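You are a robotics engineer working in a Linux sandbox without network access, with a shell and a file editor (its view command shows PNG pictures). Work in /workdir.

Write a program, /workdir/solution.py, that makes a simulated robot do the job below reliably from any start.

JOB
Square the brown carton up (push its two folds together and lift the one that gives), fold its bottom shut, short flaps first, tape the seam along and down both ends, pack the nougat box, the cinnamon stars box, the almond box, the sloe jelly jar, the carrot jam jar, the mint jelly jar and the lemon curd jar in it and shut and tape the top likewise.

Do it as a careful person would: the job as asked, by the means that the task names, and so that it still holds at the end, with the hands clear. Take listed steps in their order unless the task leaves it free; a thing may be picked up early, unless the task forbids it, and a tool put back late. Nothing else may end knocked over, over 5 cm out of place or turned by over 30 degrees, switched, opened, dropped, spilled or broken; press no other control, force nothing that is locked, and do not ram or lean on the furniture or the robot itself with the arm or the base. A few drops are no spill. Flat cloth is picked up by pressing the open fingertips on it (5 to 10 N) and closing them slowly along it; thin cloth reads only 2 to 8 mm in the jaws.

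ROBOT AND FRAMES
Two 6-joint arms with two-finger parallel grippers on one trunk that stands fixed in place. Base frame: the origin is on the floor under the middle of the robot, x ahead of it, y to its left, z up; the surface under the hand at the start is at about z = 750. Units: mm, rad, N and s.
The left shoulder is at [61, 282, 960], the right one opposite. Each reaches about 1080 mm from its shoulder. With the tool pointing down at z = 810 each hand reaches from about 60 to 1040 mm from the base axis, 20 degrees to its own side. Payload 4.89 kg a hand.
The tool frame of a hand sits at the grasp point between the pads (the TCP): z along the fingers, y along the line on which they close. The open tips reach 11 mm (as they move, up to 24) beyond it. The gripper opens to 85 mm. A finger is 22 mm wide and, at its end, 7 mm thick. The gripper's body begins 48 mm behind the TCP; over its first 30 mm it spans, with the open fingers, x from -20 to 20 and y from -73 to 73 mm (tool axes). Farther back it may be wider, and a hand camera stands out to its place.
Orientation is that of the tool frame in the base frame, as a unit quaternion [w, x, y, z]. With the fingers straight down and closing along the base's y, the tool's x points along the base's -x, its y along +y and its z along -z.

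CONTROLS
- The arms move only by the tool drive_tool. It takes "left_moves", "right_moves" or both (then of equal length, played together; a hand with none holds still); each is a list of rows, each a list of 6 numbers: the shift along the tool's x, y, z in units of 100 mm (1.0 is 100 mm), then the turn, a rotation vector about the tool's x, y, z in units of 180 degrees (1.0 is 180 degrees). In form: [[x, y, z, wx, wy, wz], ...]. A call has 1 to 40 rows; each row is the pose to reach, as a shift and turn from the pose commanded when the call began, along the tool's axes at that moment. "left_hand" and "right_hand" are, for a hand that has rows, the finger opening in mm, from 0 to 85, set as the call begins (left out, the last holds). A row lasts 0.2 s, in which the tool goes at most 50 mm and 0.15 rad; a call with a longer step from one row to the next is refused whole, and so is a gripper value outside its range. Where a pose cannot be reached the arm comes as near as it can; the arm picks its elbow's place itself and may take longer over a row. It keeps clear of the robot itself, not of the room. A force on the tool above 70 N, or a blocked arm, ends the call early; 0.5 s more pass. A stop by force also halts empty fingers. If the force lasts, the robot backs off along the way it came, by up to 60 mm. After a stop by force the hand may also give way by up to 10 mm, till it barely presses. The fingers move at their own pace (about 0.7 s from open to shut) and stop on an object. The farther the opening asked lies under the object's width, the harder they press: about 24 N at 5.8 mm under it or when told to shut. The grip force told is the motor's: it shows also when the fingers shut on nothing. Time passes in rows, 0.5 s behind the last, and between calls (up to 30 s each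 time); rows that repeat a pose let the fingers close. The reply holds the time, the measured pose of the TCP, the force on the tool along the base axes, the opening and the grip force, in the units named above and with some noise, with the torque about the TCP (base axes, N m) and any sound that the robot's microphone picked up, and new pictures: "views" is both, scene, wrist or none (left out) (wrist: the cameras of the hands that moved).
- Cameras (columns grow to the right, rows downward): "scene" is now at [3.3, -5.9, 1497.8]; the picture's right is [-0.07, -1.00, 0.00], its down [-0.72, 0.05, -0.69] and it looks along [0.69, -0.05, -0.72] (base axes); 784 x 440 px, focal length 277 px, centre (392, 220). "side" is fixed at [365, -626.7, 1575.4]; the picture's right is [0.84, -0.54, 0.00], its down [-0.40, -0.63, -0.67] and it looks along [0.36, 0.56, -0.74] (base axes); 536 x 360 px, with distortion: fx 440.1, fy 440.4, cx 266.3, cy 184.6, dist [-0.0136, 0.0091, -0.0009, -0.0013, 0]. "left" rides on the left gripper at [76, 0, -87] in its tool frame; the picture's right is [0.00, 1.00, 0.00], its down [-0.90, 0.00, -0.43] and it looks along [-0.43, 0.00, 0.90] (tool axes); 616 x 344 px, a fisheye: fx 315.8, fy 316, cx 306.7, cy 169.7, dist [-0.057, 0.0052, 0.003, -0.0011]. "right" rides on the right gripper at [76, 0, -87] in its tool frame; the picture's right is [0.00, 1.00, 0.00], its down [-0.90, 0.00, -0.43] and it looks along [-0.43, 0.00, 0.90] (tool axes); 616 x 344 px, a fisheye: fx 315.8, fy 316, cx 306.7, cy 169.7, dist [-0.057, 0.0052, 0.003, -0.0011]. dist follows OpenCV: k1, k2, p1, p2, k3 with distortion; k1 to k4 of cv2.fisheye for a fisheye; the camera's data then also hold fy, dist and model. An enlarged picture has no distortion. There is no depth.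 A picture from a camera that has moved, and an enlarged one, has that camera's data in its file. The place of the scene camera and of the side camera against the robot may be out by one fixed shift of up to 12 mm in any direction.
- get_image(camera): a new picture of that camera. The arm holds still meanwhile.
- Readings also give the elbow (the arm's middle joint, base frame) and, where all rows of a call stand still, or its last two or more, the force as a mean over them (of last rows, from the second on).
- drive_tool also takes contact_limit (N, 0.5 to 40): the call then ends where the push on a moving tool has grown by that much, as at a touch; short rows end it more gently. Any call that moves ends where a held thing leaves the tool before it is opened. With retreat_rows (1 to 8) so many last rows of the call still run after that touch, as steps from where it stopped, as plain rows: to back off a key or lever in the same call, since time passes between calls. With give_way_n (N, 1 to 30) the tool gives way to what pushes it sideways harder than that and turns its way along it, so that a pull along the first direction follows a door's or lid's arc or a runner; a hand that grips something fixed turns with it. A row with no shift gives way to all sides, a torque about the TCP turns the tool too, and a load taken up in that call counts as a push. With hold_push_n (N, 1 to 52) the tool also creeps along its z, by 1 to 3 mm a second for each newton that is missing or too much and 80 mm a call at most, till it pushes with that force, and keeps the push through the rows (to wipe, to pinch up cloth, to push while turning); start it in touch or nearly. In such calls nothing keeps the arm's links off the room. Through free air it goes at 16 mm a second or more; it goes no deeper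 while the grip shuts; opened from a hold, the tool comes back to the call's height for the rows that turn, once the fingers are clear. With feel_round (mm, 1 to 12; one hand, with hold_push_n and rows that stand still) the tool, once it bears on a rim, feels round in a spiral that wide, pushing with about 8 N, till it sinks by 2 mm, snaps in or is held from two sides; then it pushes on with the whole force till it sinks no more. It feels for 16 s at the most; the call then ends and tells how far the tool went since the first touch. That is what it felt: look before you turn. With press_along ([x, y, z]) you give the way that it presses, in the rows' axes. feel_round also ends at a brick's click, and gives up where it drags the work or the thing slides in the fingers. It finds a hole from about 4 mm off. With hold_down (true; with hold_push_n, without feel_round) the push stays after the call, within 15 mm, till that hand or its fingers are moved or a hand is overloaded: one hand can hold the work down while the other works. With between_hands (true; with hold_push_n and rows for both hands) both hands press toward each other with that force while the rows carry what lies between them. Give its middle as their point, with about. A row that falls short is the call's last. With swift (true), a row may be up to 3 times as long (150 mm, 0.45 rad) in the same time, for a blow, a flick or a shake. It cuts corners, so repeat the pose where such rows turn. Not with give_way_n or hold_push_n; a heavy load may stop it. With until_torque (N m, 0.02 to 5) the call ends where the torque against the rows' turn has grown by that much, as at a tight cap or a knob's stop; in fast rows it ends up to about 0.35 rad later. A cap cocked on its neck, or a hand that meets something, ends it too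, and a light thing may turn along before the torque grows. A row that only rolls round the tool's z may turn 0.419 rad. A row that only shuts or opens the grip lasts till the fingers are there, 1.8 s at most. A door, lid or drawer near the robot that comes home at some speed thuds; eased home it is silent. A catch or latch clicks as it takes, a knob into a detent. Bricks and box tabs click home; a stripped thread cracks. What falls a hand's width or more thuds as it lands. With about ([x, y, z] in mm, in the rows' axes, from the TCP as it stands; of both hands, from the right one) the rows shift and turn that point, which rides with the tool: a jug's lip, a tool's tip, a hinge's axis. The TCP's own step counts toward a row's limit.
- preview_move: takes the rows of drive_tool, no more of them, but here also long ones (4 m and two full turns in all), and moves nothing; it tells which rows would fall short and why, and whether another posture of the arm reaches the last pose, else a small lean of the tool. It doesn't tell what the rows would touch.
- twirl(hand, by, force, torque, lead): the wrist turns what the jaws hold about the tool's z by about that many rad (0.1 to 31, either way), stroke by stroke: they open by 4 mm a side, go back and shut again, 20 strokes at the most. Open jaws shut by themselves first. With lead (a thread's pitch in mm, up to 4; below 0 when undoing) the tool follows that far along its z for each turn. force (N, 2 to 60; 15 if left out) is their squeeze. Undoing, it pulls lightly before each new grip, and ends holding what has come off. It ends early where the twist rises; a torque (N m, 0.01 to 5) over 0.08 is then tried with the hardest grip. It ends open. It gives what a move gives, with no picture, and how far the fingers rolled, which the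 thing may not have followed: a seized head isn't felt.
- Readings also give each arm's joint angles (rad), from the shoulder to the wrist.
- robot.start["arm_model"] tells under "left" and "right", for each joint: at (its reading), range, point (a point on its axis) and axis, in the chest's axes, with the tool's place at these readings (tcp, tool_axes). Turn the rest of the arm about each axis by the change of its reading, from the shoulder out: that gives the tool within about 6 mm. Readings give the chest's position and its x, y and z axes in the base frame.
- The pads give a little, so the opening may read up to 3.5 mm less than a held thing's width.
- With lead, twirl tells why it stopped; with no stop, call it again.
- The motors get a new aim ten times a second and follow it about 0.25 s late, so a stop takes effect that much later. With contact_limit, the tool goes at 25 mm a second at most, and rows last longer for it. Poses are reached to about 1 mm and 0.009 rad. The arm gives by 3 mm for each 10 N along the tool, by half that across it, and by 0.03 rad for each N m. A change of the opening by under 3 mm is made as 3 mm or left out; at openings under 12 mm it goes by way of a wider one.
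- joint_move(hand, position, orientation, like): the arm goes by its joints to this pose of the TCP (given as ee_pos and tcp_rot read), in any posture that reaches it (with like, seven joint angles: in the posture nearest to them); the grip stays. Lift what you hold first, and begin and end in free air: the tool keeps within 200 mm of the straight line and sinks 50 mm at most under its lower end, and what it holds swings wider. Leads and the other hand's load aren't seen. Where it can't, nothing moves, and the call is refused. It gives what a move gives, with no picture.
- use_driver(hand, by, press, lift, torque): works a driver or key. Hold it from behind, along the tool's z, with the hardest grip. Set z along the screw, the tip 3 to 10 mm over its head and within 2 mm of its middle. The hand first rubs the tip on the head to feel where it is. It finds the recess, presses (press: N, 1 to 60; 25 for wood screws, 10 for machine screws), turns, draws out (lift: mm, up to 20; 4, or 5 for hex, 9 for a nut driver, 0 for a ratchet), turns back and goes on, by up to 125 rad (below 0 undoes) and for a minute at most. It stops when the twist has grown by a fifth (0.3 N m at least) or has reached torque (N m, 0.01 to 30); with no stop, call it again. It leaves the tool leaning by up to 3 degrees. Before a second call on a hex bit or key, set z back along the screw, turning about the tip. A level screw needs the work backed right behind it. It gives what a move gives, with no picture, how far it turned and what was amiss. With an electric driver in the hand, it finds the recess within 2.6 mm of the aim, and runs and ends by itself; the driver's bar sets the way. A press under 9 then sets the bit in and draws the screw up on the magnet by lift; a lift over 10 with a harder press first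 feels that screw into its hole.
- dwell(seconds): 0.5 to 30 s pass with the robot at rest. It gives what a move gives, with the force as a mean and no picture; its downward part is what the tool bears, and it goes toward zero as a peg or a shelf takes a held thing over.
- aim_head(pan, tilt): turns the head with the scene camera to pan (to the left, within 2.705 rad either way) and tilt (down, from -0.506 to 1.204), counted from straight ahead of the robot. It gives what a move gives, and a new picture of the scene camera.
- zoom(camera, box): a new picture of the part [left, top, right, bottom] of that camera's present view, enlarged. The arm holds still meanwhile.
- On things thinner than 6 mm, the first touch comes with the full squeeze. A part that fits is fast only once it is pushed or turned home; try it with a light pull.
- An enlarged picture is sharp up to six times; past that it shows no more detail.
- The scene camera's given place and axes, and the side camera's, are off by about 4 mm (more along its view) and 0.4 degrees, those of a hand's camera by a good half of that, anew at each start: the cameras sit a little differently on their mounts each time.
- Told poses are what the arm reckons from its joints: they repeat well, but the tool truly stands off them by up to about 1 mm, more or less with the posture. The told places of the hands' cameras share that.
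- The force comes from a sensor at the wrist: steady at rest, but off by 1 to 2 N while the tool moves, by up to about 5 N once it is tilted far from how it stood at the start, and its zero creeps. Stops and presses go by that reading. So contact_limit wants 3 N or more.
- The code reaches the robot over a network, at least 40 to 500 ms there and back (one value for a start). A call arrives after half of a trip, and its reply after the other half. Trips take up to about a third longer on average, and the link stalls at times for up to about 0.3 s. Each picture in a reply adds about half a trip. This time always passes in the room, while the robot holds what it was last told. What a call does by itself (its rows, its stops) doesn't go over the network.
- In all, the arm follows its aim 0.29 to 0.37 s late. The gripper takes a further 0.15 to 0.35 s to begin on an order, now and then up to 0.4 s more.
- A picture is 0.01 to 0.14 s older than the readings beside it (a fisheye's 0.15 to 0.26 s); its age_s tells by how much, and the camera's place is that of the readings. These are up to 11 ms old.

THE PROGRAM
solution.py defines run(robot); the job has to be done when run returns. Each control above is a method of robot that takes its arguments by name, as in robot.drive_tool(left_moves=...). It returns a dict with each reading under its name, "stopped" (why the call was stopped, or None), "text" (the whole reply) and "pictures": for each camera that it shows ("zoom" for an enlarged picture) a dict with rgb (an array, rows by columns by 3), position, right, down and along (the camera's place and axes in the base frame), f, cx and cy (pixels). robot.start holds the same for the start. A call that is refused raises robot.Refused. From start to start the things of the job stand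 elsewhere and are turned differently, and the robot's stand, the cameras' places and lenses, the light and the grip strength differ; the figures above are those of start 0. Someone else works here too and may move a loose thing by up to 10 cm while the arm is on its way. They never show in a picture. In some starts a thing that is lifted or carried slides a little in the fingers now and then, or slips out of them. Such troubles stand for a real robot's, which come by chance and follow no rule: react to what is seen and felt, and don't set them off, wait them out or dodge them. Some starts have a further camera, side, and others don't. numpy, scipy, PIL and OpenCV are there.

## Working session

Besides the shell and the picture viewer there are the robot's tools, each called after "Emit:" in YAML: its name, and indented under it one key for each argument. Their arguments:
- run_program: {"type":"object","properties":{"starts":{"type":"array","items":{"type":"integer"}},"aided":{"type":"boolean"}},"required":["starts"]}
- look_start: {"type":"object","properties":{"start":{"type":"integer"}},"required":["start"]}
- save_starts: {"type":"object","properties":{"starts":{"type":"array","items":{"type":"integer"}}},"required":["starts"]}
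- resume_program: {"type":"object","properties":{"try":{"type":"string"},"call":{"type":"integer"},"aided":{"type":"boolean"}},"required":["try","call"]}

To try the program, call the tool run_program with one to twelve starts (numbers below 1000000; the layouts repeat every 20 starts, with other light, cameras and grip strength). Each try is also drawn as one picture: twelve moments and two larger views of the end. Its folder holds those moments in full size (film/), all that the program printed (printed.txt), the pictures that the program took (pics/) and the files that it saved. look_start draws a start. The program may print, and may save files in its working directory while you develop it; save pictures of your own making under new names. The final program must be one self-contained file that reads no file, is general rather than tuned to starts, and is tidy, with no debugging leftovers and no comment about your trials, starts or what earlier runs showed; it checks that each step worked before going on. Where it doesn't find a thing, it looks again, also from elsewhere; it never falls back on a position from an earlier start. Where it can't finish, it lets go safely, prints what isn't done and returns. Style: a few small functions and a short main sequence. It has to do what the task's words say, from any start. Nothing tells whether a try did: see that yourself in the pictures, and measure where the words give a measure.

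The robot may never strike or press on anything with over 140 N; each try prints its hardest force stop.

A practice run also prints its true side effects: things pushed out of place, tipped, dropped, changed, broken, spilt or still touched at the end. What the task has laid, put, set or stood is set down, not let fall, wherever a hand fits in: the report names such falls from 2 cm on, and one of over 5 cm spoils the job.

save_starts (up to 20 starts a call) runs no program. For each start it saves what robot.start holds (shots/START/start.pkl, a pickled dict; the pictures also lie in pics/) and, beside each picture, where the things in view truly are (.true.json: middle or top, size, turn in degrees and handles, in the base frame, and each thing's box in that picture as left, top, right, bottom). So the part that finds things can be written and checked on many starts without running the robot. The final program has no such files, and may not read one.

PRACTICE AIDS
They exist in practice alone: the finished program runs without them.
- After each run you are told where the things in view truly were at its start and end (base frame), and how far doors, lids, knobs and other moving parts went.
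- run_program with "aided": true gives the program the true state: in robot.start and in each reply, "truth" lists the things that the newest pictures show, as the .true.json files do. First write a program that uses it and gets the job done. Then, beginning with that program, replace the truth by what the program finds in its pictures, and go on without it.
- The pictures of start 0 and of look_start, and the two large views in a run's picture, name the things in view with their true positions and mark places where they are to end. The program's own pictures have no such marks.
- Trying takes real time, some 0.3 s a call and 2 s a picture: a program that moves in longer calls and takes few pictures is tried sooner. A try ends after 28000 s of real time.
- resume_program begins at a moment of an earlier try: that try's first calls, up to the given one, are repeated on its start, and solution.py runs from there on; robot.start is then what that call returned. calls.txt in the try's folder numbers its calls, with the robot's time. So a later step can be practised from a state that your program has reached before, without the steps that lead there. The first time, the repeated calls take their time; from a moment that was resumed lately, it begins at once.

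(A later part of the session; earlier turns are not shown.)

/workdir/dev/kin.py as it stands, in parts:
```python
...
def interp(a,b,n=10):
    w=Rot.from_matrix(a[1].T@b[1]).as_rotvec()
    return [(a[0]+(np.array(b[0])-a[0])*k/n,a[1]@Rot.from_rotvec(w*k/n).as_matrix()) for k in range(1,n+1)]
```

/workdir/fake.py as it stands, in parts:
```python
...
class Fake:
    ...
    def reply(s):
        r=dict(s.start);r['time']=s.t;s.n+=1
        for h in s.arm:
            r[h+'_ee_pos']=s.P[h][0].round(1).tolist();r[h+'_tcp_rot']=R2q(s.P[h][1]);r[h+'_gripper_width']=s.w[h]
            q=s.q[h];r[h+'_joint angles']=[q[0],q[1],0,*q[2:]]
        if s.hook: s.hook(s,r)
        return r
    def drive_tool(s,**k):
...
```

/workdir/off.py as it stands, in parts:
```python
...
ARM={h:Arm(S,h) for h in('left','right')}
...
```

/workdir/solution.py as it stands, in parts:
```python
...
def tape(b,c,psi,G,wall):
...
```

View /workdir/v/a.png

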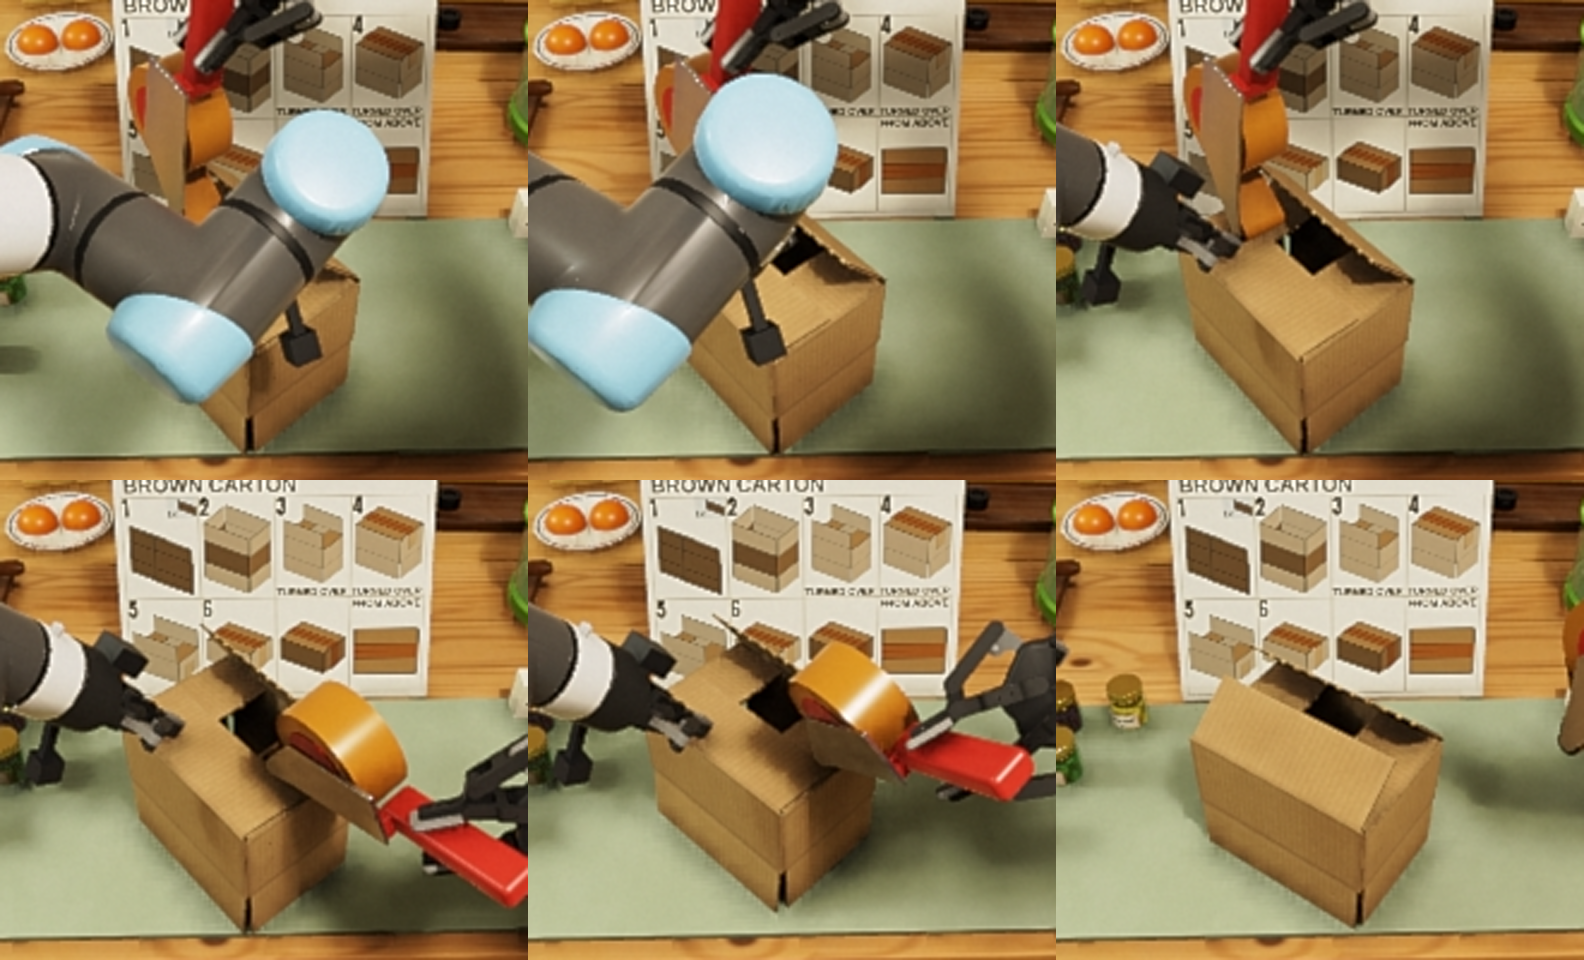

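```bash
mkdir -p /workdir/n && cd /workdir && cat > n/lib.py <<'E'
import cv2
import numpy as np
from scipy.spatial.transform import Rotation

HANDS = ('left', 'right')
SIDE = {'left': 1, 'right': -1}


class Failed(Exception):
    """A step did not work."""


# ---------------------------------------------------------------- poses (4 x 4, mm and degrees)

def shift(x=0.0, y=0.0, z=0.0):
    pose = np.eye(4)
    pose[:3, 3] = x, y, z
    return pose


def turn(axis, degrees):
    pose = np.eye(4)
    pose[:3, :3] = Rotation.from_euler(axis, degrees, degrees=True).as_matrix()
    return pose


def sin(degrees):
    return np.sin(np.radians(degrees))


def cos(degrees):
    return np.cos(np.radians(degrees))


def rotvec(a, b):
    return Rotation.from_matrix(a[:3, :3].T @ b[:3, :3]).as_rotvec()


def blend(a, b, part):
    pose = a.copy()
    pose[:3, 3] += part * (b - a)[:3, 3]
    pose[:3, :3] = a[:3, :3] @ Rotation.from_rotvec(part * rotvec(a, b)).as_matrix()
    return pose


def tip(opening=0):
    """From the fingertips back to the TCP."""
    return shift(z=13 * (opening / 85) ** 2 - 24)


DOWN = turn('y', 180)
inv = np.linalg.inv


# ---------------------------------------------------------------- the two arms

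class Arms:
    def __init__(self, robot):
        self.robot = robot
        self.reply = robot.start
        self.aim = {hand: self.pose(hand) for hand in HANDS}

    def pose(self, hand):
        pose = shift(*self.reply[hand + '_ee_pos'])
        pose[:3, :3] = Rotation.from_quat(np.roll(self.reply[hand + '_tcp_rot'], -1)).as_matrix()
        return pose

    def force(self, hand):
        return np.array(self.reply[hand + '_ft_force'])

    def width(self, hand):
        return self.reply[hand + '_gripper_width']

    def sync(self, *hands):
        for hand in hands:
            self.aim[hand] = self.pose(hand)

    def move(self, left=None, right=None, grip=None, step=48, **options):
        """Take the hands through their poses side by side; true if a touch ended the move."""
        goals = {hand: list(np.reshape(poses, (-1, 4, 4)))
                 for hand, poses in zip(HANDS, (left, right)) if poses is not None}
        rows = {hand: [self.aim[hand]] for hand in goals}
        for k in range(max(map(len, goals.values()))):
            legs = {hand: (rows[hand][-1], poses[min(k, len(poses) - 1)]) for hand, poses in goals.items()}
            count = int(max(max(np.linalg.norm((b - a)[:3, 3]) / step, np.linalg.norm(rotvec(a, b)) / 0.145)
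                            for a, b in legs.values())) + 1
            for hand, (a, b) in legs.items():
                rows[hand] += [blend(a, b, (i + 1) / count) for i in range(count)]
        grips = {hand + '_hand': float(opening) for hand, opening in (grip or {}).items()}
        for first in range(1, len(rows[hand]), 40):
            if self.drive({hand: poses[first:first + 40] for hand, poses in rows.items()}, **grips, **options):
                return True
            grips = {}
        return False

    def drive(self, rows, **options):
        for hand, poses in rows.items():
            start = self.aim[hand]
            options[hand + '_moves'] = [[*map(float, (inv(start) @ pose)[:3, 3] / 100),
                                         *map(float, rotvec(start, pose) / np.pi)] for pose in poses]
        self.reply = self.robot.drive_tool(**options)
        stopped = self.reply['stopped']
        if stopped and 'as much as was asked' not in stopped:
            self.sync(*HANDS)
            raise Failed(stopped)
        for hand, poses in rows.items():
            self.aim[hand] = poses[-1].copy()
            if stopped:
                self.aim[hand][:3, 3] = self.reply[hand + '_ee_pos']
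        return bool(stopped)

    def moved(self, hand, x=0.0, y=0.0, z=0.0):
        return shift(x, y, z) @ self.aim[hand]

    def press_down(self, hand, newtons):
        """Go down till the hand bears on the work with about that force."""
        for _ in range(3):
            missing = newtons - self.force(hand)[2]
            if abs(missing) < 0.2 * newtons:
                return
            self.move(**{hand: [self.moved(hand, z=-np.clip(0.35 * missing, -5, 5))] * 2})

E
cat > n/dbg.py <<'E'
import time, json
T0 = time.time()
KN = {}
def V(*a): return np.array(a, float)
def truth(r): return {t['name']: t for t in (r['truth']['things'] if isinstance(r['truth'], dict) else r['truth'])}
def show(b, tag=''):
    l = b.reply
    odd = [x[:150] for x in l['text'].split('\n') if not any(x.startswith(k) for k in ('left_', 'right_', 'time', 'chest', 'head', 'left joints', 'right joints'))]
    print(tag, 't=%.1f w=%.0f' % (l['time'], time.time() - T0), *[f"{h[0].upper()} {l[h+'_ee_pos']} F{l[h+'_ft_force']} w{l[h+'_gripper_width']} |" for h in HANDS], odd or '')
def st(b, tag='', cam='scene'):
    show(b, tag)
    if 'FAKE' in globals(): return
    T = truth(b.robot.get_image(camera=cam)); KN.update(T); s = ''
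    for n, t in T.items():
        if n.startswith('brown carton'):
            m = ''.join(w[0] for w in n.split()[2:]) if 'wall' in n or 'flap' in n else n[6:]
            if 'back' in n: m = 'K' + m[1:]
            if 'now' in t: s += f" {m}={t['now']:.0f}" if abs(t['now']) > 1.5 else ''
            else: s += f" {m}{[int(x) for x in t.get('centre', t.get('top'))]} y{t['yaw']:.0f} t{t.get('tilt', '')}"
        elif 'tape' in n: s += f" {n}{[int(x) for x in t['centre']]} y{t.get('yaw')} t{t.get('tilt')}"
    print('    ', s)
def project(c, P):
    P = np.atleast_2d(np.array(P, float)) - np.array(c['position'])
    x, y, z = P @ np.array(c['right']), P @ np.array(c['down']), P @ np.array(c['along'])
    if c.get('model') == 'fisheye':
        r = np.hypot(x, y) + 1e-9; t = np.arctan2(r, z); k = c['dist']
        s = t * (1 + k[0] * t**2 + k[1] * t**4 + k[2] * t**6 + k[3] * t**8) / r
        u, v = x * s, y * s
    else: u, v = x / z, y / z
    return np.c_[c['cx'] + c['f'] * u, c['cy'] + c.get('fy', c['f']) * v]
def snap(b, cam, P, half=170):
    c = b.robot.start['pictures'].get(cam) or b.robot.get_image(camera=cam)['pictures'][cam]
    H, W = c['rgb'].shape[:2]
    u, v = project(c, P[:3])[0]; r = half * c['f'] / np.linalg.norm(np.array(P[:3]) - c['position']) * 1.2; rv = r * H / W
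    try: b.robot.zoom(camera=cam, box=[int(max(0, u - r)), int(max(0, v - rv)), int(min(W, u + r)), int(min(H, v + rv))])
    except Exception as e: print('zoom failed', e)
def offset(robot): return V(*truth(robot.start)['brown carton inside']['top']) - V(613, 137, 838)
def standing(b, guess, z):
    if 'FAKE' in globals(): return shift(guess[0, 3], guess[1, 3], z)
    t = KN['brown carton']; a = t['yaw']; psi = (a + 90) % 180 - 90
    c = (V(*t['centre']) + V(*KN['brown carton back wall']['centre'])) / 2
    print('standing', c, psi)
    return shift(c[0], c[1], z) @ turn('z', psi)
def looking(eye, at):
    "tool pose whose camera is at eye and looks at at"
    a = V(*at) - eye; a /= np.linalg.norm(a); d = V(0, 0, -1); d -= a * (a @ d); d /= np.linalg.norm(d)
    P = shift(*eye); P[:3, :3] = np.array([np.cross(d, a), d, a]).T
    return P @ turn('z', -90) @ turn('y', 25.5) @ shift(-76, 0, 87)
E
cat > n/open.py <<'E'
# ---------------------------------------------------------------- squaring up

def square_up(arms, flat):
    """Push the two folds together and lift the right one. flat: the right fold's middle on the board."""
    def left_crease(angle):
        return 145 * cos(min(angle, 55))

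    def lifter(angle, squeeze, crease):
        lean = np.interp(angle, [8, 25, 50, 90, 115], [0, 15, 25, 38, 45])
        y = crease - 145 * cos(angle) - 2 * sin(angle) + squeeze
        z = 4 + 145 * sin(angle) + (2 if angle > 60 else 0)
        return flat @ shift(-20, y, z) @ turn('x', -lean) @ turn('z', 90) @ DOWN @ shift(11, 0, -14)

    def stop(angle, squeeze):
        lean = np.interp(angle, [55, 90], [0, 26])
        z = 22 * sin(lean) - 2
        y = left_crease(angle) + 210 + (4 * sin(angle) if angle < 70 else (4 - z * cos(angle)) / sin(angle))
        return flat @ shift(-20, y - squeeze, 4 + z) @ turn('x', -lean) @ turn('z', -90) @ DOWN @ shift(11, 0, -24)

    def at_fold(squeeze):
        return flat @ shift(-20, squeeze - 11, 26) @ turn('z', 90) @ DOWN

    heights = (130, 55, 25, 8, 2, 0)
    arms.move([shift(z=z) @ stop(2, -4) for z in heights] + [stop(2, s) for s in (0, 4, 8, 11, 11)],
              [shift(z=z) @ at_fold(-4) for z in heights] + [at_fold(s) for s in (0, 4, 8, 11, 11)],
              grip={'left': 0, 'right': 0})
    show(arms, 'pressed')
    angles = [3.7, 4.3, 5, 6, 7, 8, 10, 12, 14, 17, 21, 25, 30, *np.linspace(36, 92, 11), 92]
    squeezes = np.interp(angles, [0, 6, 14, 30], [11, 10, 5, 0])
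    arms.move([stop(a, s) for a, s in zip(angles, squeezes)],
              [lifter(a, s, left_crease(a)) for a, s in zip(angles, squeezes)])
    arms.move(right=[lifter(a, -2 * i, left_crease(92)) for i, a in enumerate(range(85, 30, -7))])


def stand_up(arms, tube, angle, spot):
    """Take the lying tube by its short bottom flaps, crease it square and stand it bottom up on spot."""
    def pinch(hand, frame, angle):
        side = SIDE[hand]
        along = {'left': 7.5, 'right': -12.5}[hand]
        return (frame @ shift(-99, 105 * side) @ turn('x', 90 - angle) @ shift(0, 2 * side, along)
                @ turn('y', -45) @ DOWN)

    def both(steps):
        return [[pinch(hand, frame, angle) for frame, angle in steps] for hand in HANDS]

    left, right = (pinch(hand, tube, angle) for hand in HANDS)
    arms.move(arms.moved('left', -20, 50, 50), arms.moved('right', -20, -20, 80))
    arms.move([shift(left[0, 3] - 70, arms.aim['left'][1, 3], 930) @ turn('z', -45) @ turn('y', -30) @ DOWN,
               *(left @ shift(z=-back) for back in (60, 40, 20, 0))],
              [shift(right[0, 3] - 70, right[1, 3], 970) @ turn('y', -30) @ turn('z', 45) @ DOWN,
               *(right @ shift(z=-back) for back in (60, 40, 20, 0))], grip={'left': 60, 'right': 60})
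    arms.move([left] * 3, [right] * 3, grip={'left': 0, 'right': 0})
    show(arms, 'pinched')
    place = shift(spot[0, 3] - 30, spot[1, 3], 883)
    above = shift(z=28) @ place
    steps = [(blend(tube, above, min(1, k / 8)) @ turn('y', 7.5 * max(0, k - 2)), angle + (90 - angle) * k / 14)
             for k in range(1, 15)]
    steps += [(above @ turn('z', (90 - a) / 2) @ turn('y', 90), a) for a in (OVER, OVER, 90)]
    steps += [(shift(z=z) @ place @ turn('y', 90), 90) for z in (18, 12)]
    arms.move(*both(steps))
    arms.move(*both([(shift(z=z) @ place @ turn('y', 90), 90) for z in (8, 4, 0, -3)]), contact_limit=4)
    st(arms, 'down')
    arms.move([arms.aim['left']] * 2, grip={'left': 50})
    arms.move(arms.moved('left', -30, 40, 90))
    held = inv(place @ shift(y=-107)) @ arms.aim['right']
    swing = [blend(place, shift(*spot[:2, 3], 883), min(1, k / 7)) @ turn('z', -90 * k / 14) @ shift(y=-107)
             @ turn('z', -SKEW * k / 14) @ held for k in range(1, 15)]
    wait = shift(spot[0, 3] + 40, spot[1, 3] + 150, 1090) @ turn('x', -8) @ turn('z', -90) @ DOWN
    arms.move([blend(arms.aim['left'], wait, k / 14) for k in range(1, 15)], swing, grip={'left': 85})
    arms.move(right=[arms.aim['right']] * 2, grip={'right': 50})
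    arms.move(right=arms.moved('right', 0, -20, 70))


OVER, SKEW = 165, 15
E
cat > n/shut.py <<'E'
# ---------------------------------------------------------------- folding and taping
# top: the middle of the face to be shut, x along the seam and away from the robot.

def on_flap(angle, radius, gap):
    """Inward and upward from a hinge to a point beside a flap that is folded by angle."""
    return radius * sin(angle) - gap * cos(angle), radius * cos(angle) + gap * sin(angle)


def fold_short_flaps(arms, top):
    """Fold both short flaps; the open left hand ends holding the two down."""
    def far(angle, radius, gap=0):
        inward, up = on_flap(angle, radius, 2 + gap)
        return top @ shift(64.5 - inward, 33, up - 4.5) @ turn('x', -8) @ turn('z', -90) @ DOWN @ tip(85)

    def near(angle, radius, gap=0):
        inward, up = on_flap(angle, radius, 2 + gap + 11 * abs(cos(angle + 35)))
        return top @ shift(inward - 107, -5, up - 6) @ turn('y', -35) @ DOWN @ tip()

    angles = (0, 15, 30, 45, 58, 70, 82, 92, 99, 99)
    arms.move([far(0, 105, 22), far(0, 80, 22), far(0, 58, 22), far(0, 58, 8)]
              + [far(a, np.interp(a, [45, 90], [58, 64])) for a in angles],
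              [near(0, 105, 20), near(0, 75, 20), near(0, 50, 20), near(0, 48, 8)]
              + [near(min(98, 1.12 * a), 48) for a in angles], grip={'left': 85, 'right': 0})


def fold_long_flaps(arms, top):
    """Crease the long flaps one after the other; let go, they keep the short ones down."""
    def edge(hand, out, up):
        side = SIDE[hand]
        return top @ shift(0, out * side, up) @ turn('x', -45 * side) @ turn('z', -90 * side) @ DOWN @ tip()

    arc = ((105, 98), (98, 83), (85, 77), (73, 74), (63, 70), (53, 64), (44, 56), (37, 45), (32, 32), (29, 19), (28, 10))
    lifted = top @ shift(-95, -5, 98) @ turn('y', -35) @ DOWN @ tip()
    arms.move(right=[lifted] + [edge('right', *p) for p in arc + ((28, 5), (28, 0), (28, 0))])
    arms.press_down('right', 20)
    st(arms, 'long 1')
    arms.move([arms.moved('left', z=50), arms.moved('left', z=105)])
    arms.move([edge('left', *p) for p in arc + ((28, 5), (28, 5))], grip={'left': 0})
    st(arms, 'long 2')
    arms.move(*([edge(hand, *p) for p in ((45, 30), (70, 55), (110, 110))] for hand in HANDS))


def hold_seam(arms, top):
    """The left hand's two fingertips press both long flaps down near the robot's end."""
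    def at(up):
        return top @ shift(-60, 0, up + 7) @ turn('y', -40) @ DOWN @ tip(56)

    arms.move([at(z) for z in (85, 45, 32, 22, 12, 4, -2, -4, -4)], grip={'left': 56})
    arms.press_down('left', 20)


def hold_side(arms, top):
    """The left hand moves out of the gun's way and presses beside the tape."""
    def at(up):
        return top @ shift(45, 48, up + 7) @ turn('x', -40) @ turn('z', -90) @ DOWN @ tip()

    arms.move([top @ shift(-25, 10, 40) @ inv(top) @ arms.aim['left'],
               top @ shift(-60, 110, 50) @ turn('z', -45) @ turn('y', -40) @ DOWN @ tip(),
               top @ shift(0, 30, 40) @ inv(top) @ at(0)])
    arms.move([at(z) for z in (15, 5, 0, -4, -4)], grip={'left': 0})
    arms.press_down('left', 20)


BETA = 35
GUN_GRASP = shift(-215, 33.3, 2) @ turn('y', -BETA) @ DOWN


def take_gun(arms, gun):
    """gun: the roller's middle, x away from the handle."""
    grasp = gun @ GUN_GRASP
    arms.move(right=[shift(-20, 0, 190) @ grasp, grasp @ shift(z=-70)], grip={'right': 50})
    arms.sync('right')
    arms.move(right=[grasp @ shift(z=-back) for back in (45, 22, 8, 0)])
    arms.move(right=[grasp] * 3, grip={'right': 0})
    arms.move(right=shift(0, -40, 180) @ grasp, step=40)


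def roller(top, u, w, lean):
    """The hand's pose for the roller's middle at (u, w), the handle lean degrees above the seam."""
    return top @ shift(u, 0, w) @ turn('y', lean) @ turn('x', 90) @ GUN_GRASP
E
cat > n/x1.py <<'E'
def push(arms, top, poses, way, newtons):
    d = top[:3, :3] @ V(*way); d /= np.linalg.norm(d)
    arms.move(right=poses, hold_push_n=newtons, press_along=[float(x) for x in arms.aim['right'][:3, :3].T @ d])
    e = arms.pose('right')[:3, 3] - arms.aim['right'][:3, 3]
    print('   crept', e.round(1), arms.reply['text'][-200:].split('\n')[-1])
    arms.aim['right'][:3, 3] += d * (e @ d + 0.22 * newtons)
    return shift(*(d * (e @ d + 0.22 * newtons))) @ top

def stroke(arms, top, mode):
    c = top[:3, 3]
    G = lambda u, w, a: roller(top, u, w, a)
    arms.move(right=[shift(0, -90, 0) @ G(130, 60, 60), G(140, 10, 75), G(138, -58, 87), G(138, -58, 87)]); show(arms, 'ready')
    arms.move(right=[G(u, -58, 87) for u in (128, 120, 114, 110, 110, 110)]); st(arms, 'wall')
    arms.move(right=[G(110, w, 87) for w in (-52, -44, -36, -28, -20, -12, -6)]); show(arms, 'wall top'); snap(arms, 'side', c + V(60, 0, 0))
    if mode == 0:
        arms.move(right=[G(*p) for p in ((111, 0, 85), (111, 5, 82), (109, 8.5, 78), (104, 9, 73), (97, 8, 68), (88, 7.5, 64), (78, 7, 62), (66, 7, 62), (54, 7, 62), (44, 7, 62), (44, 7, 62))])
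    else:
        arms.move(right=[G(*p) for p in ((111, 0, 87), (111, 5, 87), (109, 9, 87), (104, 10.5, 87))]); show(arms, 'corner')
        t2 = push(arms, top, [G(u, 10.5, 87) for u in (104, 98, 90, 82, 74, 66, 58, 50, 44, 44)], (0, 0, -1), 12)
    st(arms, 'top'); snap(arms, 'side', c + V(30, 0, 0))
    hold_side(arms, top); st(arms, 'side'); snap(arms, 'scene', c)
    if mode == 0:
        arms.move(right=[G(u, np.interp(a, [35, 62], [2, 7]), a) for u, a in zip(np.linspace(34, -100, 12), np.linspace(60, 35, 12))]); show(arms, 'near edge'); snap(arms, 'side', c)
        arms.move(right=[G(u, w, 35) for u, w in ((-107, 4), (-113, 5), (-118, 5), (-122, 2), (-123, -4), (-122, -10), (-119, -16), (-117, -24), (-116, -34), (-116, -44), (-116, -52), (-116, -58), (-116, -58))])
    else:
        t2 = push(arms, top, [roller(t2, u, 10.5, a) for u, a in zip(np.linspace(34, -100, 12), np.linspace(84, 35, 12))], (0, 0, -1), 10); show(arms, 'near edge'); snap(arms, 'side', c)
        arms.move(right=[G(u, w, 35) for u, w in ((-107, 4), (-113, 5), (-118, 5), (-122, 2), (-123, -4), (-122, -10))]); show(arms, 'round')
        push(arms, top, [G(-121, w, 35) for w in (-12, -14, -18, -24, -34, -44, -52, -58, -58)], (1, 0, 0), 8)
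    st(arms, 'tail'); snap(arms, 'side', c)
    arms.move(right=[G(-116 - max(0, a - 46) * .45, -58, a) for a in (41, 47, 53, 59, 65, 65)]); show(arms, 'tilt'); snap(arms, 'side', c)
    arms.move(right=G(-165, -58, 60), step=10); st(arms, 'away'); snap(arms, 'side', c)
    arms.move(arms.moved('left', 0, 120, 120), shift(0, -200, 0) @ G(-130, 60, 50)); st(arms, 'off')
    snap(arms, 'side', c); snap(arms, 'scene', c)

def run(robot):
    arms = Arms(robot); o = offset(robot); o[2] = 0; O = shift(*o)
    try:
        square_up(arms, O @ shift(655, -113, 762)); st(arms, 'rel')
        a = 36 if 'FAKE' in globals() else KN['brown carton left wall']['now']
        ins = V(613, 79, 0) + o if 'FAKE' in globals() else KN['brown carton inside']['top']
        spot = shift(max(605 + o[0], 530), 45 + o[1], 762)
        stand_up(arms, shift(ins[0] + 42, ins[1] - 72.5 * cos(a), 766 + 72.5 * sin(a)), a, spot); st(arms, 'yawed')
        top = standing(arms, spot, 933)
        fold_short_flaps(arms, top); st(arms, 'shorts')
        top = standing(arms, spot, 933)
        fold_long_flaps(arms, top); st(arms, 'creased')
        top = standing(arms, spot, 933)
        hold_seam(arms, top); st(arms, 'held')
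        take_gun(arms, O @ shift(802, -247, 791) @ turn('z', 3)); st(arms, 'gun')
        top = standing(arms, spot, 933)
        if 'FAKE' not in globals() and min(KN['brown carton %s bottom flap' % k]['now'] for k in ('front', 'back')) < 80: return
        stroke(arms, top, int(o[1] < -20))
        c = top[:3, 3]
        arms.move(looking(c + V(230, 230, 130), c + V(107, 0, -30)), grip={'left': 85}); st(arms, 'far', 'left')
    except Failed as e:
        st(arms, 'FAILED ' + str(e)); snap(arms, 'side', V(600, 0, 880), 250)
E
cat > mk.sh <<'E'
#!/bin/bash
cd /workdir; cat "${@/#/n/}" > solution.py; python3 -m py_compile solution.py
E
./mk.sh lib.py dbg.py open.py shut.py x1.py; for s in 3 4 1 0 16; do echo == $s; python3 fake.py $s 2>&1 | grep -E '!!|Error|File|^time'; done
```

```text
== 3
  !! near call 1 {'r-roll': (-4, 15)}
  !! near call 2 {'r-roll': (8, 10)}
  !! REACH call 5 {'right': (18, False, array([0.19, 1.05, 2.64, 4.78, 1.13, 0.88]))}
  !! near call 5 {'r-trunk': (-15, 18), 'r-board': (2, 21), 'r-table': (8, 21)}
  !! near call 6 {'r-board': (2, 0), 'r-table': (8, 0)}
  !! REACH call 50 {'right': (4, True, array([-0.63, -1.08,  2.22,  0.73,  0.5 ,  0.32]))}
  !! near call 53 {'l-leaflet': (-18, 20)}
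time 123.10000000000004 calls 53
== 4
  !! near call 1 {'r-roll': (-4, 15)}
  !! near call 2 {'r-roll': (8, 10)}
  !! near call 5 {'r-board': (2, 21), 'r-table': (8, 21)}
  !! near call 6 {'r-board': (2, 0), 'r-table': (8, 0)}
  !! REACH call 52 {'right': (3, True, array([-0.56, -1.01,  2.29,  0.98,  0.49,  0.48]))}
  !! near call 52 {'r-mast': (-16, 4)}
  !! near call 55 {'r-mast': (-16, 0), 'l-leaflet': (1, 20)}
time 125.70000000000002 calls 55
== 1
  !! near call 1 {'r-roll': (-4, 16)}
  !! near call 2 {'r-roll': (8, 10)}
  !! near call 5 {'r-board': (2, 21), 'r-table': (8, 21)}
  !! near call 6 {'r-board': (2, 0), 'r-table': (8, 0)}
  !! REACH call 55 {'left': (20, False, array([-0.09,  1.44, -0.07, -0.  ,  0.59,  0.16]))}
  !! near call 55 {'l-leaflet': (1, 20)}
time 125.70000000000002 calls 55
== 0
  !! near call 1 {'r-roll': (-4, 15), 'l-carrot jam jar': (6, 14), 'r-board': (8, 21)}
  !! near call 2 {'r-roll': (8, 10), 'l-carrot jam jar': (-7, 24)}
  !! near call 3 {'l-carrot jam jar': (-7, 7)}
  !! near call 5 {'r-board': (2, 21), 'r-table': (8, 21)}
  !! near call 6 {'r-board': (2, 0), 'r-table': (8, 0)}
  !! REACH call 53 {'left': (20, False, array([-0.16,  1.39,  0.02,  0.02,  0.65,  0.14]))}
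  !! near call 53 {'l-leaflet': (1, 20)}
time 123.10000000000004 calls 53
== 16
  !! near call 1 {'r-roll': (-4, 15)}
  !! near call 2 {'r-roll': (8, 10)}
  !! REACH call 5 {'left': (12, True, array([ 0.14, -0.01,  2.8 ,  3.44,  1.74, -0.55]))}
  !! near call 5 {'r-trunk': (-5, 18), 'r-board': (2, 21), 'r-table': (8, 21)}
  !! near call 6 {'r-board': (2, 0), 'r-table': (8, 0)}
  !! near call 53 {'l-leaflet': (-18, 20)}
time 123.10000000000004 calls 53
```

```bash
cd /workdir; cat dev/base.py dev/sq.py dev/fl.py dev/fl2.py dev/up.py dev/e3.py > solution.py; for s in 3; do echo == $s; python3 fake.py $s 2>&1 | grep -E '!!|Error|File|^time'; done; grep -i -E 'reach|short' runs/016_start3/printed.txt | cut -c1-200 | head; sed -n 1,12p runs/016_start3/printed.txt | cut -c1-260; python3 - <<'E'
exec(open('/workdir/off.py').read())
print(ARM['right'].rng, ARM['left'].rng, ARM['right'].pt)
E
```

```text
== 3
  !! near call 2 {'r-roll': (-4, 5), 'r-board': (8, 10)}
  !! near call 3 {'r-roll': (8, 10)}
  !! REACH call 9 {'right': (11, False, array([0.19, 1.05, 2.64, 4.78, 1.13, 0.88]))}
  !! near call 9 {'r-trunk': (-15, 11)}
  !! near call 10 {'r-trunk': (-3, 0), 'r-board': (2, 2), 'r-table': (8, 2)}
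  !! near call 11 {'r-board': (2, 0), 'r-table': (8, 0)}
time 120.10000000000001 calls 70
shorts t=53.4 w=434 L [502.9, 138.3, 933.9] F[0.3, 2.0, 5.1] w86.4 g1.3 | R [456.8, 74.2, 952.2] F[1.7, -3.3, 4.5] w0.0 g23.0 |
pressed t=6.3 w=47 L [535.3, 252.3, 788.4] F[-0.4, 34.2, 2.7] w0.0 g22.9 | R [535.4, -123.1, 788.4] F[-1.5, -34.4, 4.3] w0.0 g23.5 |
92 t=12.1 w=136 L [535.5, 204.9, 790.6] F[0.5, 0.1, -1.2] w0.0 g23.0 | R [534.8, -26.4, 931.2] F[-1.7, -1.0, 1.5] w0.0 g22.7 |
      carton[555, 79, 769] y-90 t3 carton inside[513, 75, 843] y-90 t lw=94[556, 186, 849] Kw=86
rel t=14.9 w=163 L [535.4, 204.8, 790.7] F[0.3, -0.5, -0.2] w0.0 g26.2 | R [535.2, -167.8, 867.8] F[-0.8, -0.5, 0.5] w0.0 g26.3 |
      carton[555, 79, 767] y-90 t2 carton inside[513, 77, 841] y-90 t lw=36[555, 125, 814] Kw=144
pinched t=26.4 w=220 L [456.2, 119.4, 816.2] F[-3.1, 6.9, 1.3] w3.6 g28.3 | R [454.6, -77.3, 803.3] F[0.8, -5.8, 0.5] w3.6 g28.2 |
up t=32.6 w=285 L [482.3, 164.1, 1009.3] F[1.9, 6.3, -1.2] w3.6 g28.8 | R [459.5, -43.7, 1011.7] F[-2.0, -5.3, -2.4] w3.9 g28.4 |
      carton[397, 60, 898] y-91 t90 carton inside[471, 57, 940] y-91 t lbf=-1[473, 165, 983] rbf=6[470, -45, 975] lw=91[473, 167, 902] rw=91[470, -46, 894] fbf=-2[396, 57, 984] Kbf=-2[547, 58, 983] Kw=89[545, 61, 898]
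STOP stopped in row 5 (right hand): the force on the tool changed by as much as was asked; the commanded pose now lies on the row's line, as far along as the tool got
down t=34.5 w=302 L [482.3, 164.5, 997.7] F[1.2, 3.2, -1.1] w3.6 g28.4 | R [460.2, -43.9, 1000.5] F[-0.7, -1.5, -0.8] w3.6 g28.2 |
      carton[398, 60, 887] y-91 t90 carton inside[472, 58, 929] y-91 t lbf=-1[473, 165, 972] rbf=5[471, -45, 964] lw=91[473, 168, 891] rw=91[471, -46, 883] fbf=-2[397, 57, 972] Kbf=-2[547, 59, 972] Kw=89[546, 62, 887]
yawed t=42.0 w=363 L [570.7, 183.6, 1090.3] F[-0.2, -0.1, 0.2] w85.2 g0.1 | R [429.3, 70.7, 1001.7] F[0.3, -1.5, 0.5] w3.6 g28.4 |
[[-2.97  2.97]
 [-1.66  1.95]
 [ 0.03  2.86]
 [-1.15  4.76]
 [-2.97  2.97]
 [-3.05  3.05]] [[-2.97  2.97]
 [-1.66  1.95]
 [ 0.03  2.86]
 [-1.15  4.76]
 [-2.97  2.97]
 [-3.05  3.05]] [[  60.  -420.   960.1]
 [  10.4 -291.2  960.1]
 [  46.3 -417.8 1384.9]
 [ 410.2 -277.7 1424.9]
 [ 364.6 -159.2 1424.9]
 [ 458.  -123.2 1325. ]]
```

```bash
cd /workdir; sed -i 's/for back in (60, 40, 20, 0)/for back in (50, 32, 15, 0)/' n/open.py; sed -i 's/int(o\[1\] < -20)/int(o[0] > -30)/; s/shift(0, -200, 0) @ G(-130, 60, 50)/shift(0, -150, 0) @ G(-110, 90, 70)/; s/c + V(230, 230, 130), c + V(107, 0, -30)/c + V(170, 200, 110), c + V(20, 0, -60)/' n/x1.py; ./mk.sh lib.py dbg.py open.py shut.py x1.py; for s in 4 14 ; do echo == $s; python3 fake.py $s 2>&1 | grep -E '!!|Error|File|^time'; done
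```

```text
== 4
  !! near call 1 {'r-roll': (-4, 15)}
  !! near call 2 {'r-roll': (8, 10)}
  !! near call 5 {'r-board': (2, 21), 'r-table': (8, 21)}
  !! near call 6 {'r-board': (2, 0), 'r-table': (8, 0)}
time 122.90000000000003 calls 53
== 14
  !! near call 1 {'r-roll': (-4, 15)}
  !! near call 2 {'r-roll': (8, 10), 'l-carrot jam jar': (-7, 24)}
  !! near call 3 {'l-carrot jam jar': (-7, 7)}
  !! near call 5 {'r-board': (2, 21), 'r-table': (8, 21)}
  !! near call 6 {'r-board': (2, 0), 'r-table': (8, 0)}
time 125.50000000000001 calls 55
```

```bash
cd /workdir; sed -i 's/\[55, 90\], \[0, 26\]/[55, 90], [0, 25]/' n/open.py; ./mk.sh lib.py dbg.py open.py shut.py x1.py
```

```text
(no output)
```

Emit:
run_program:
  starts: [4,14]
  aided: true

```text
start 4: the program ran to its end; ended at 25 s after 9 calls; force stops 0; side effects: none; picture: runs/018_start4/film.png
truly, at the start (base frame, mm): nougat box middle [575.0, -384.0, 792.0], turned 121.0 degrees; brown carton inside top [563.0, 87.0, 838.0], turned -90.0 degrees; cinnamon stars box middle [703.0, -401.0, 792.0], turned -118.0 degrees; almond box middle [769.0, -380.0, 792.0], turned -90.0 degrees; sloe jelly jar middle [752.0, 327.0, 794.0], turned -151.0 degrees; carrot jam jar middle [567.0, 358.0, 794.0], turned 178.0 degrees; mint jelly jar middle [667.0, 311.0, 794.0], turned -127.0 degrees; lemon curd jar middle [763.0, 242.0, 794.0], turned -109.0 degrees; red tape gun middle [608.0, -254.0, 791.0], turned 3.0 degrees; brown carton back wall middle [605.0, -58.0, 773.0], turned to 178.0 degrees (shut 90.0, open 0.0); brown carton back top flap middle [690.0, -58.0, 773.0], turned to 0.0 degrees (shut 90.0, open 0.0); brown carton back bottom flap middle [520.0, -58.0, 773.0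], turned to 0.0 degrees (shut 90.0, open 0.0); parcel work board middle [615.0, -30.0, 756.0], turned -90.0 degrees; carton leaflet middle [905.0, -30.0, 883.0], turned -90.0 degrees; brown carton left bottom flap middle [524.0, 120.0, 770.0], turned to 0.0 degrees (shut 90.0, open 0.0); brown carton left wall middle [605.0, 120.0, 770.0], turned to 2.0 degrees (shut 90.0, open 0.0)
truly, at the end (base frame, mm): brown carton middle [653.0, 71.0, 764.0], turned -86.0 degrees; nougat box middle [575.0, -384.0, 792.0], turned 121.0 degrees; brown carton inside top [611.0, 69.0, 838.0], turned -86.0 degrees; cinnamon stars box middle [703.0, -401.0, 792.0], turned -118.0 degrees; almond box middle [769.0, -380.0, 792.0], turned -90.0 degrees; sloe jelly jar middle [752.0, 327.0, 794.0], turned -151.0 degrees; carrot jam jar middle [567.0, 358.0, 794.0], turned 178.0 degrees; mint jelly jar middle [667.0, 311.0, 794.0], turned -127.0 degrees; lemon curd jar middle [763.0, 242.0, 794.0], turned -109.0 degrees; brown carton left bottom flap middle [569.0, 100.0, 781.0], turned to -1.0 degrees (shut 90.0, open 0.0); brown carton front bottom flap middle [568.0, 66.0, 764.0], turned to 1.1 degrees (shut 90.0, open 0.0); brown carton right bottom flap middle [584.0, -110.0, 776.0], turned to 0.2 degrees (shut 90.0, open 0.0); brown carton back bottom flap middle [577.0, -77.0, 792.0], turned to 0.4 degrees (shut 90.0, open 0.0); parcel work board middle [615.0, -30.0, 756.0], turned -90.0 degrees; brown carton left wall middle [650.0, 105.0, 780.0], turned to 10.0 degrees (shut 90.0, open 0.0); brown carton right wall middle [665.0, -105.0, 776.0], turned to 10.0 degrees (shut 90.0, open 0.0)
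truly, parts that move: brown carton back wall turns from 90 (shut) to 0 (open) degrees: 178 at the start, 86.8 to 178 on the way, 170 at the end; brown carton back top flap turns from 90 (shut) to 0 (open) degrees: 0 at the start, 0 to 0 on the way, 0 at the end; brown carton back bottom flap turns from 90 (shut) to 0 (open) degrees: 0 at the start, 0 to 1.3 on the way, 0.4 at the end; brown carton left bottom flap turns from 90 (shut) to 0 (open) degrees: 0 at the start, -1 to 0 on the way, -1 at the end; brown carton left wall turns from 90 (shut) to 0 (open) degrees: 2 at the start, 2 to 93.2 on the way, 10 at the end; brown carton left top flap turns from 90 (shut) to 0 (open) degrees: 0 at the start, 0 to 0 on the way, 0 at the end; brown carton front bottom flap turns from 90 (shut) to 0 (open) degrees: 0 at the start, 0 to 1.1 on the way, 1.1 at the end; brown carton front top flap turns from 90 (shut) to 0 (open) degrees: 0 at the start, 0 to 0 on the way, 0 at the end
pressed t=5.3 w=34 L [585.7, 202.4, 788.0] F[0.2, 31.4, 0.7] w0.0 | R [585.4, -173.1, 788.1] F[0.8, -32.8, 2.6] w0.0 | 
rel t=14.1 w=132 L [585.1, 155.1, 790.3] F[0.4, 0.6, 0.0] w0.0 | R [585.3, -218.0, 868.6] F[0.3, 0.5, -0.4] w0.0 | 
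      carton[604, 29, 767] y-90 t2 carton inside[562, 27, 841] y-90 t lw=36 red tape gun[608, -254, 791] y3.0 t0 Kw=144
FAILED stopped in row 2 (right hand): the held thing left the tool; the commanded pose is now the measured one t=23.8 w=181 L [505.0, 68.5, 814.5] F[0.6, 0.1, -0.3] w0.0 | R [505.4, -127.0, 799.6] F[-0.8, 0.6, 0.1] w0.0 | ['stopped in row 2 (right hand): the held thing left the tool; the commanded pose is now the measured one']
      carton inside[611, 69, 838] y-86 t lw=10 Kw=170 red tape gun[608, -254, 791] y3.0 t0

start 14: the program ran to its end; ended at 27 s after 10 calls; force stops 0; side effects: none; picture: runs/018_start14/film.png
truly, at the start (base frame, mm): brown carton middle [649.0, 102.0, 764.0], turned -90.0 degrees; nougat box middle [612.0, -365.0, 792.0], turned 34.0 degrees; brown carton inside top [607.0, 102.0, 838.0], turned -90.0 degrees; cinnamon stars box middle [745.0, -366.0, 792.0], turned -90.0 degrees; almond box middle [811.0, -367.0, 792.0], turned -90.0 degrees; sloe jelly jar middle [827.0, 370.0, 794.0], turned 162.0 degrees; carrot jam jar middle [615.0, 295.0, 794.0], turned -74.0 degrees; mint jelly jar middle [539.0, 282.0, 794.0], turned 78.0 degrees; lemon curd jar middle [718.0, 270.0, 794.0], turned -20.0 degrees; red tape gun middle [651.0, -240.0, 791.0], turned 3.0 degrees; brown carton right bottom flap middle [567.0, -76.0, 766.0], turned to -0.0 degrees (shut 90.0, open 0.0); brown carton left wall middle [649.0, 134.0, 770.0], turned to 2.0 degrees (shut 90.0, open 0.0); brown carton left top flap middle [730.0, 134.0, 770.0], turned to 0.0 degrees (shut 90.0, open 0.0); brown carton back bottom flap middle [563.0, -43.0, 773.0], turned to 0.0 degrees (shut 90.0, open 0.0); brown carton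 right wall middle [648.0, -76.0, 766.0], turned to 2.0 degrees (shut 90.0, open 0.0); brown carton left bottom flap middle [568.0, 135.0, 770.0], turned to 0.0 degrees (shut 90.0, open 0.0)
truly, at the end (base frame, mm): brown carton middle [559.0, 70.0, 764.0], turned -70.0 degrees; nougat box middle [612.0, -365.0, 792.0], turned 34.0 degrees; brown carton inside top [519.0, 55.0, 838.0], turned -70.0 degrees; cinnamon stars box middle [745.0, -366.0, 792.0], turned -90.0 degrees; almond box middle [811.0, -367.0, 792.0], turned -90.0 degrees; sloe jelly jar middle [827.0, 370.0, 794.0], turned 162.0 degrees; carrot jam jar middle [615.0, 295.0, 794.0], turned -74.0 degrees; mint jelly jar middle [539.0, 282.0, 794.0], turned 78.0 degrees; lemon curd jar middle [718.0, 270.0, 794.0], turned -20.0 degrees; brown carton back bottom flap middle [529.0, -94.0, 790.0], turned to 0.4 degrees (shut 90.0, open 0.0); brown carton left bottom flap middle [473.0, 77.0, 795.0], turned to -25.3 degrees (shut 90.0, open 0.0); brown carton right bottom flap middle [544.0, -124.0, 775.0], turned to 0.3 degrees (shut 90.0, open 0.0); brown carton left wall middle [547.0, 102.0, 779.0], turned to 9.1 degrees (shut 90.0, open 0.0); brown carton back wall middle [608.0, -64.0, 791.0], turned to 170.9 degrees (shut 90.0, open 0.0); brown carton right wall middle [620.0, -96.0, 775.0], turned to 9.1 degrees (shut 90.0, open 0.0); brown carton left top flap middle [623.0, 130.0, 779.0], turned to -0.1 degrees (shut 90.0, open 0.0)
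truly, parts that move: brown carton right bottom flap turns from 90 (shut) to 0 (open) degrees: -0 at the start, -4.6 to 0.3 on the way, 0.3 at the end; brown carton left wall turns from 90 (shut) to 0 (open) degrees: 2 at the start, 2 to 92.7 on the way, 9.1 at the end; brown carton left top flap turns from 90 (shut) to 0 (open) degrees: 0 at the start, -0.1 to 0 on the way, -0.1 at the end; brown carton back bottom flap turns from 90 (shut) to 0 (open) degrees: 0 at the start, 0 to 5.4 on the way, 0.4 at the end; brown carton right wall turns from 90 (shut) to 0 (open) degrees: 2 at the start, 2 to 92.7 on the way, 9.1 at the end; brown carton left bottom flap turns from 90 (shut) to 0 (open) degrees: 0 at the start, -25.3 to 0 on the way, -25.3 at the end; brown carton back wall turns from 90 (shut) to 0 (open) degrees: 178 at the start, 87.3 to 178 on the way, 170.9 at the end; brown carton front bottom flap turns from 90 (shut) to 0 (open) degrees: 1 at the start, -1.5 to 1 on the way, -1.5 at the end
pressed t=5.2 w=36 L [629.5, 217.1, 788.1] F[-0.7, 32.3, 1.1] w0.0 | R [629.9, -158.0, 788.3] F[-0.6, -31.1, 1.0] w0.0 | 
rel t=13.5 w=122 L [628.9, 170.0, 790.5] F[0.0, -0.4, -0.5] w0.0 | R [629.1, -203.7, 867.9] F[-0.3, -1.3, -1.0] w0.0 | 
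      carton[648, 44, 764] y-90 t0 carton inside[606, 44, 838] y-90 t lw=35 red tape gun[651, -240, 791] y3.0 t0 rw=35 Kw=145
pinched t=22.7 w=170 L [548.9, 84.9, 812.3] F[1.6, -1.4, 0.5] w9.1 | R [549.4, -110.7, 799.1] F[-3.2, 3.5, 2.6] w16.3 | 
FAILED stopped in row 18 (left hand): the held thing left the tool; the commanded pose is now the measured one t=26.8 w=199 L [520.3, 114.5, 998.0] F[0.1, 0.2, -0.2] w0.0 | R [503.2, -93.1, 986.2] F[-0.1, 0.9, 1.0] w0.0 | ['stopped in row 18 (left hand): the held thing left the tool; the commanded pose is now the measured one']
      carton[559, 70, 764] y-70 t0 carton inside[519, 55, 838] y-70 t lbf=-25 lw=9 Kw=171 rw=9
```

```bash
cd /workdir; ls runs/018_start4/film runs/018_start14/film; python3 - <<'E'
import cv2,numpy as np,glob
o=[]
for d in('018_start4','018_start14'):
  for f in sorted(glob.glob(f'runs/{d}/film/*.png'))[-5:-1]:
    im=cv2.imread(f);h,w=im.shape[:2];im=cv2.resize(im[int(h*.3):int(h*.85),int(w*.3):int(w*.7)],(400,310),interpolation=cv2.INTER_CUBIC);cv2.putText(im,f[-10:],(5,20),0,.6,(0,0,255),2);o.append(im)
cv2.imwrite('v/a.png',np.vstack([np.hstack(o[:4]),np.hstack(o[4:])]))
E
```

```text
runs/018_start14/film:
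00_0s.png
01_5s.png
02_5s.png
03_11s.png
04_14s.png
05_14s.png
06_20s.png
07_20s.png
08_27s.png
09_27s.png
10_27s.png
11_27s.png

runs/018_start4/film:
00_0s.png
01_5s.png
02_5s.png
03_11s.png
04_11s.png
05_15s.png
06_15s.png
07_22s.png
08_22s.png
09_24s.png
10_24s.png
11_25s.png
```

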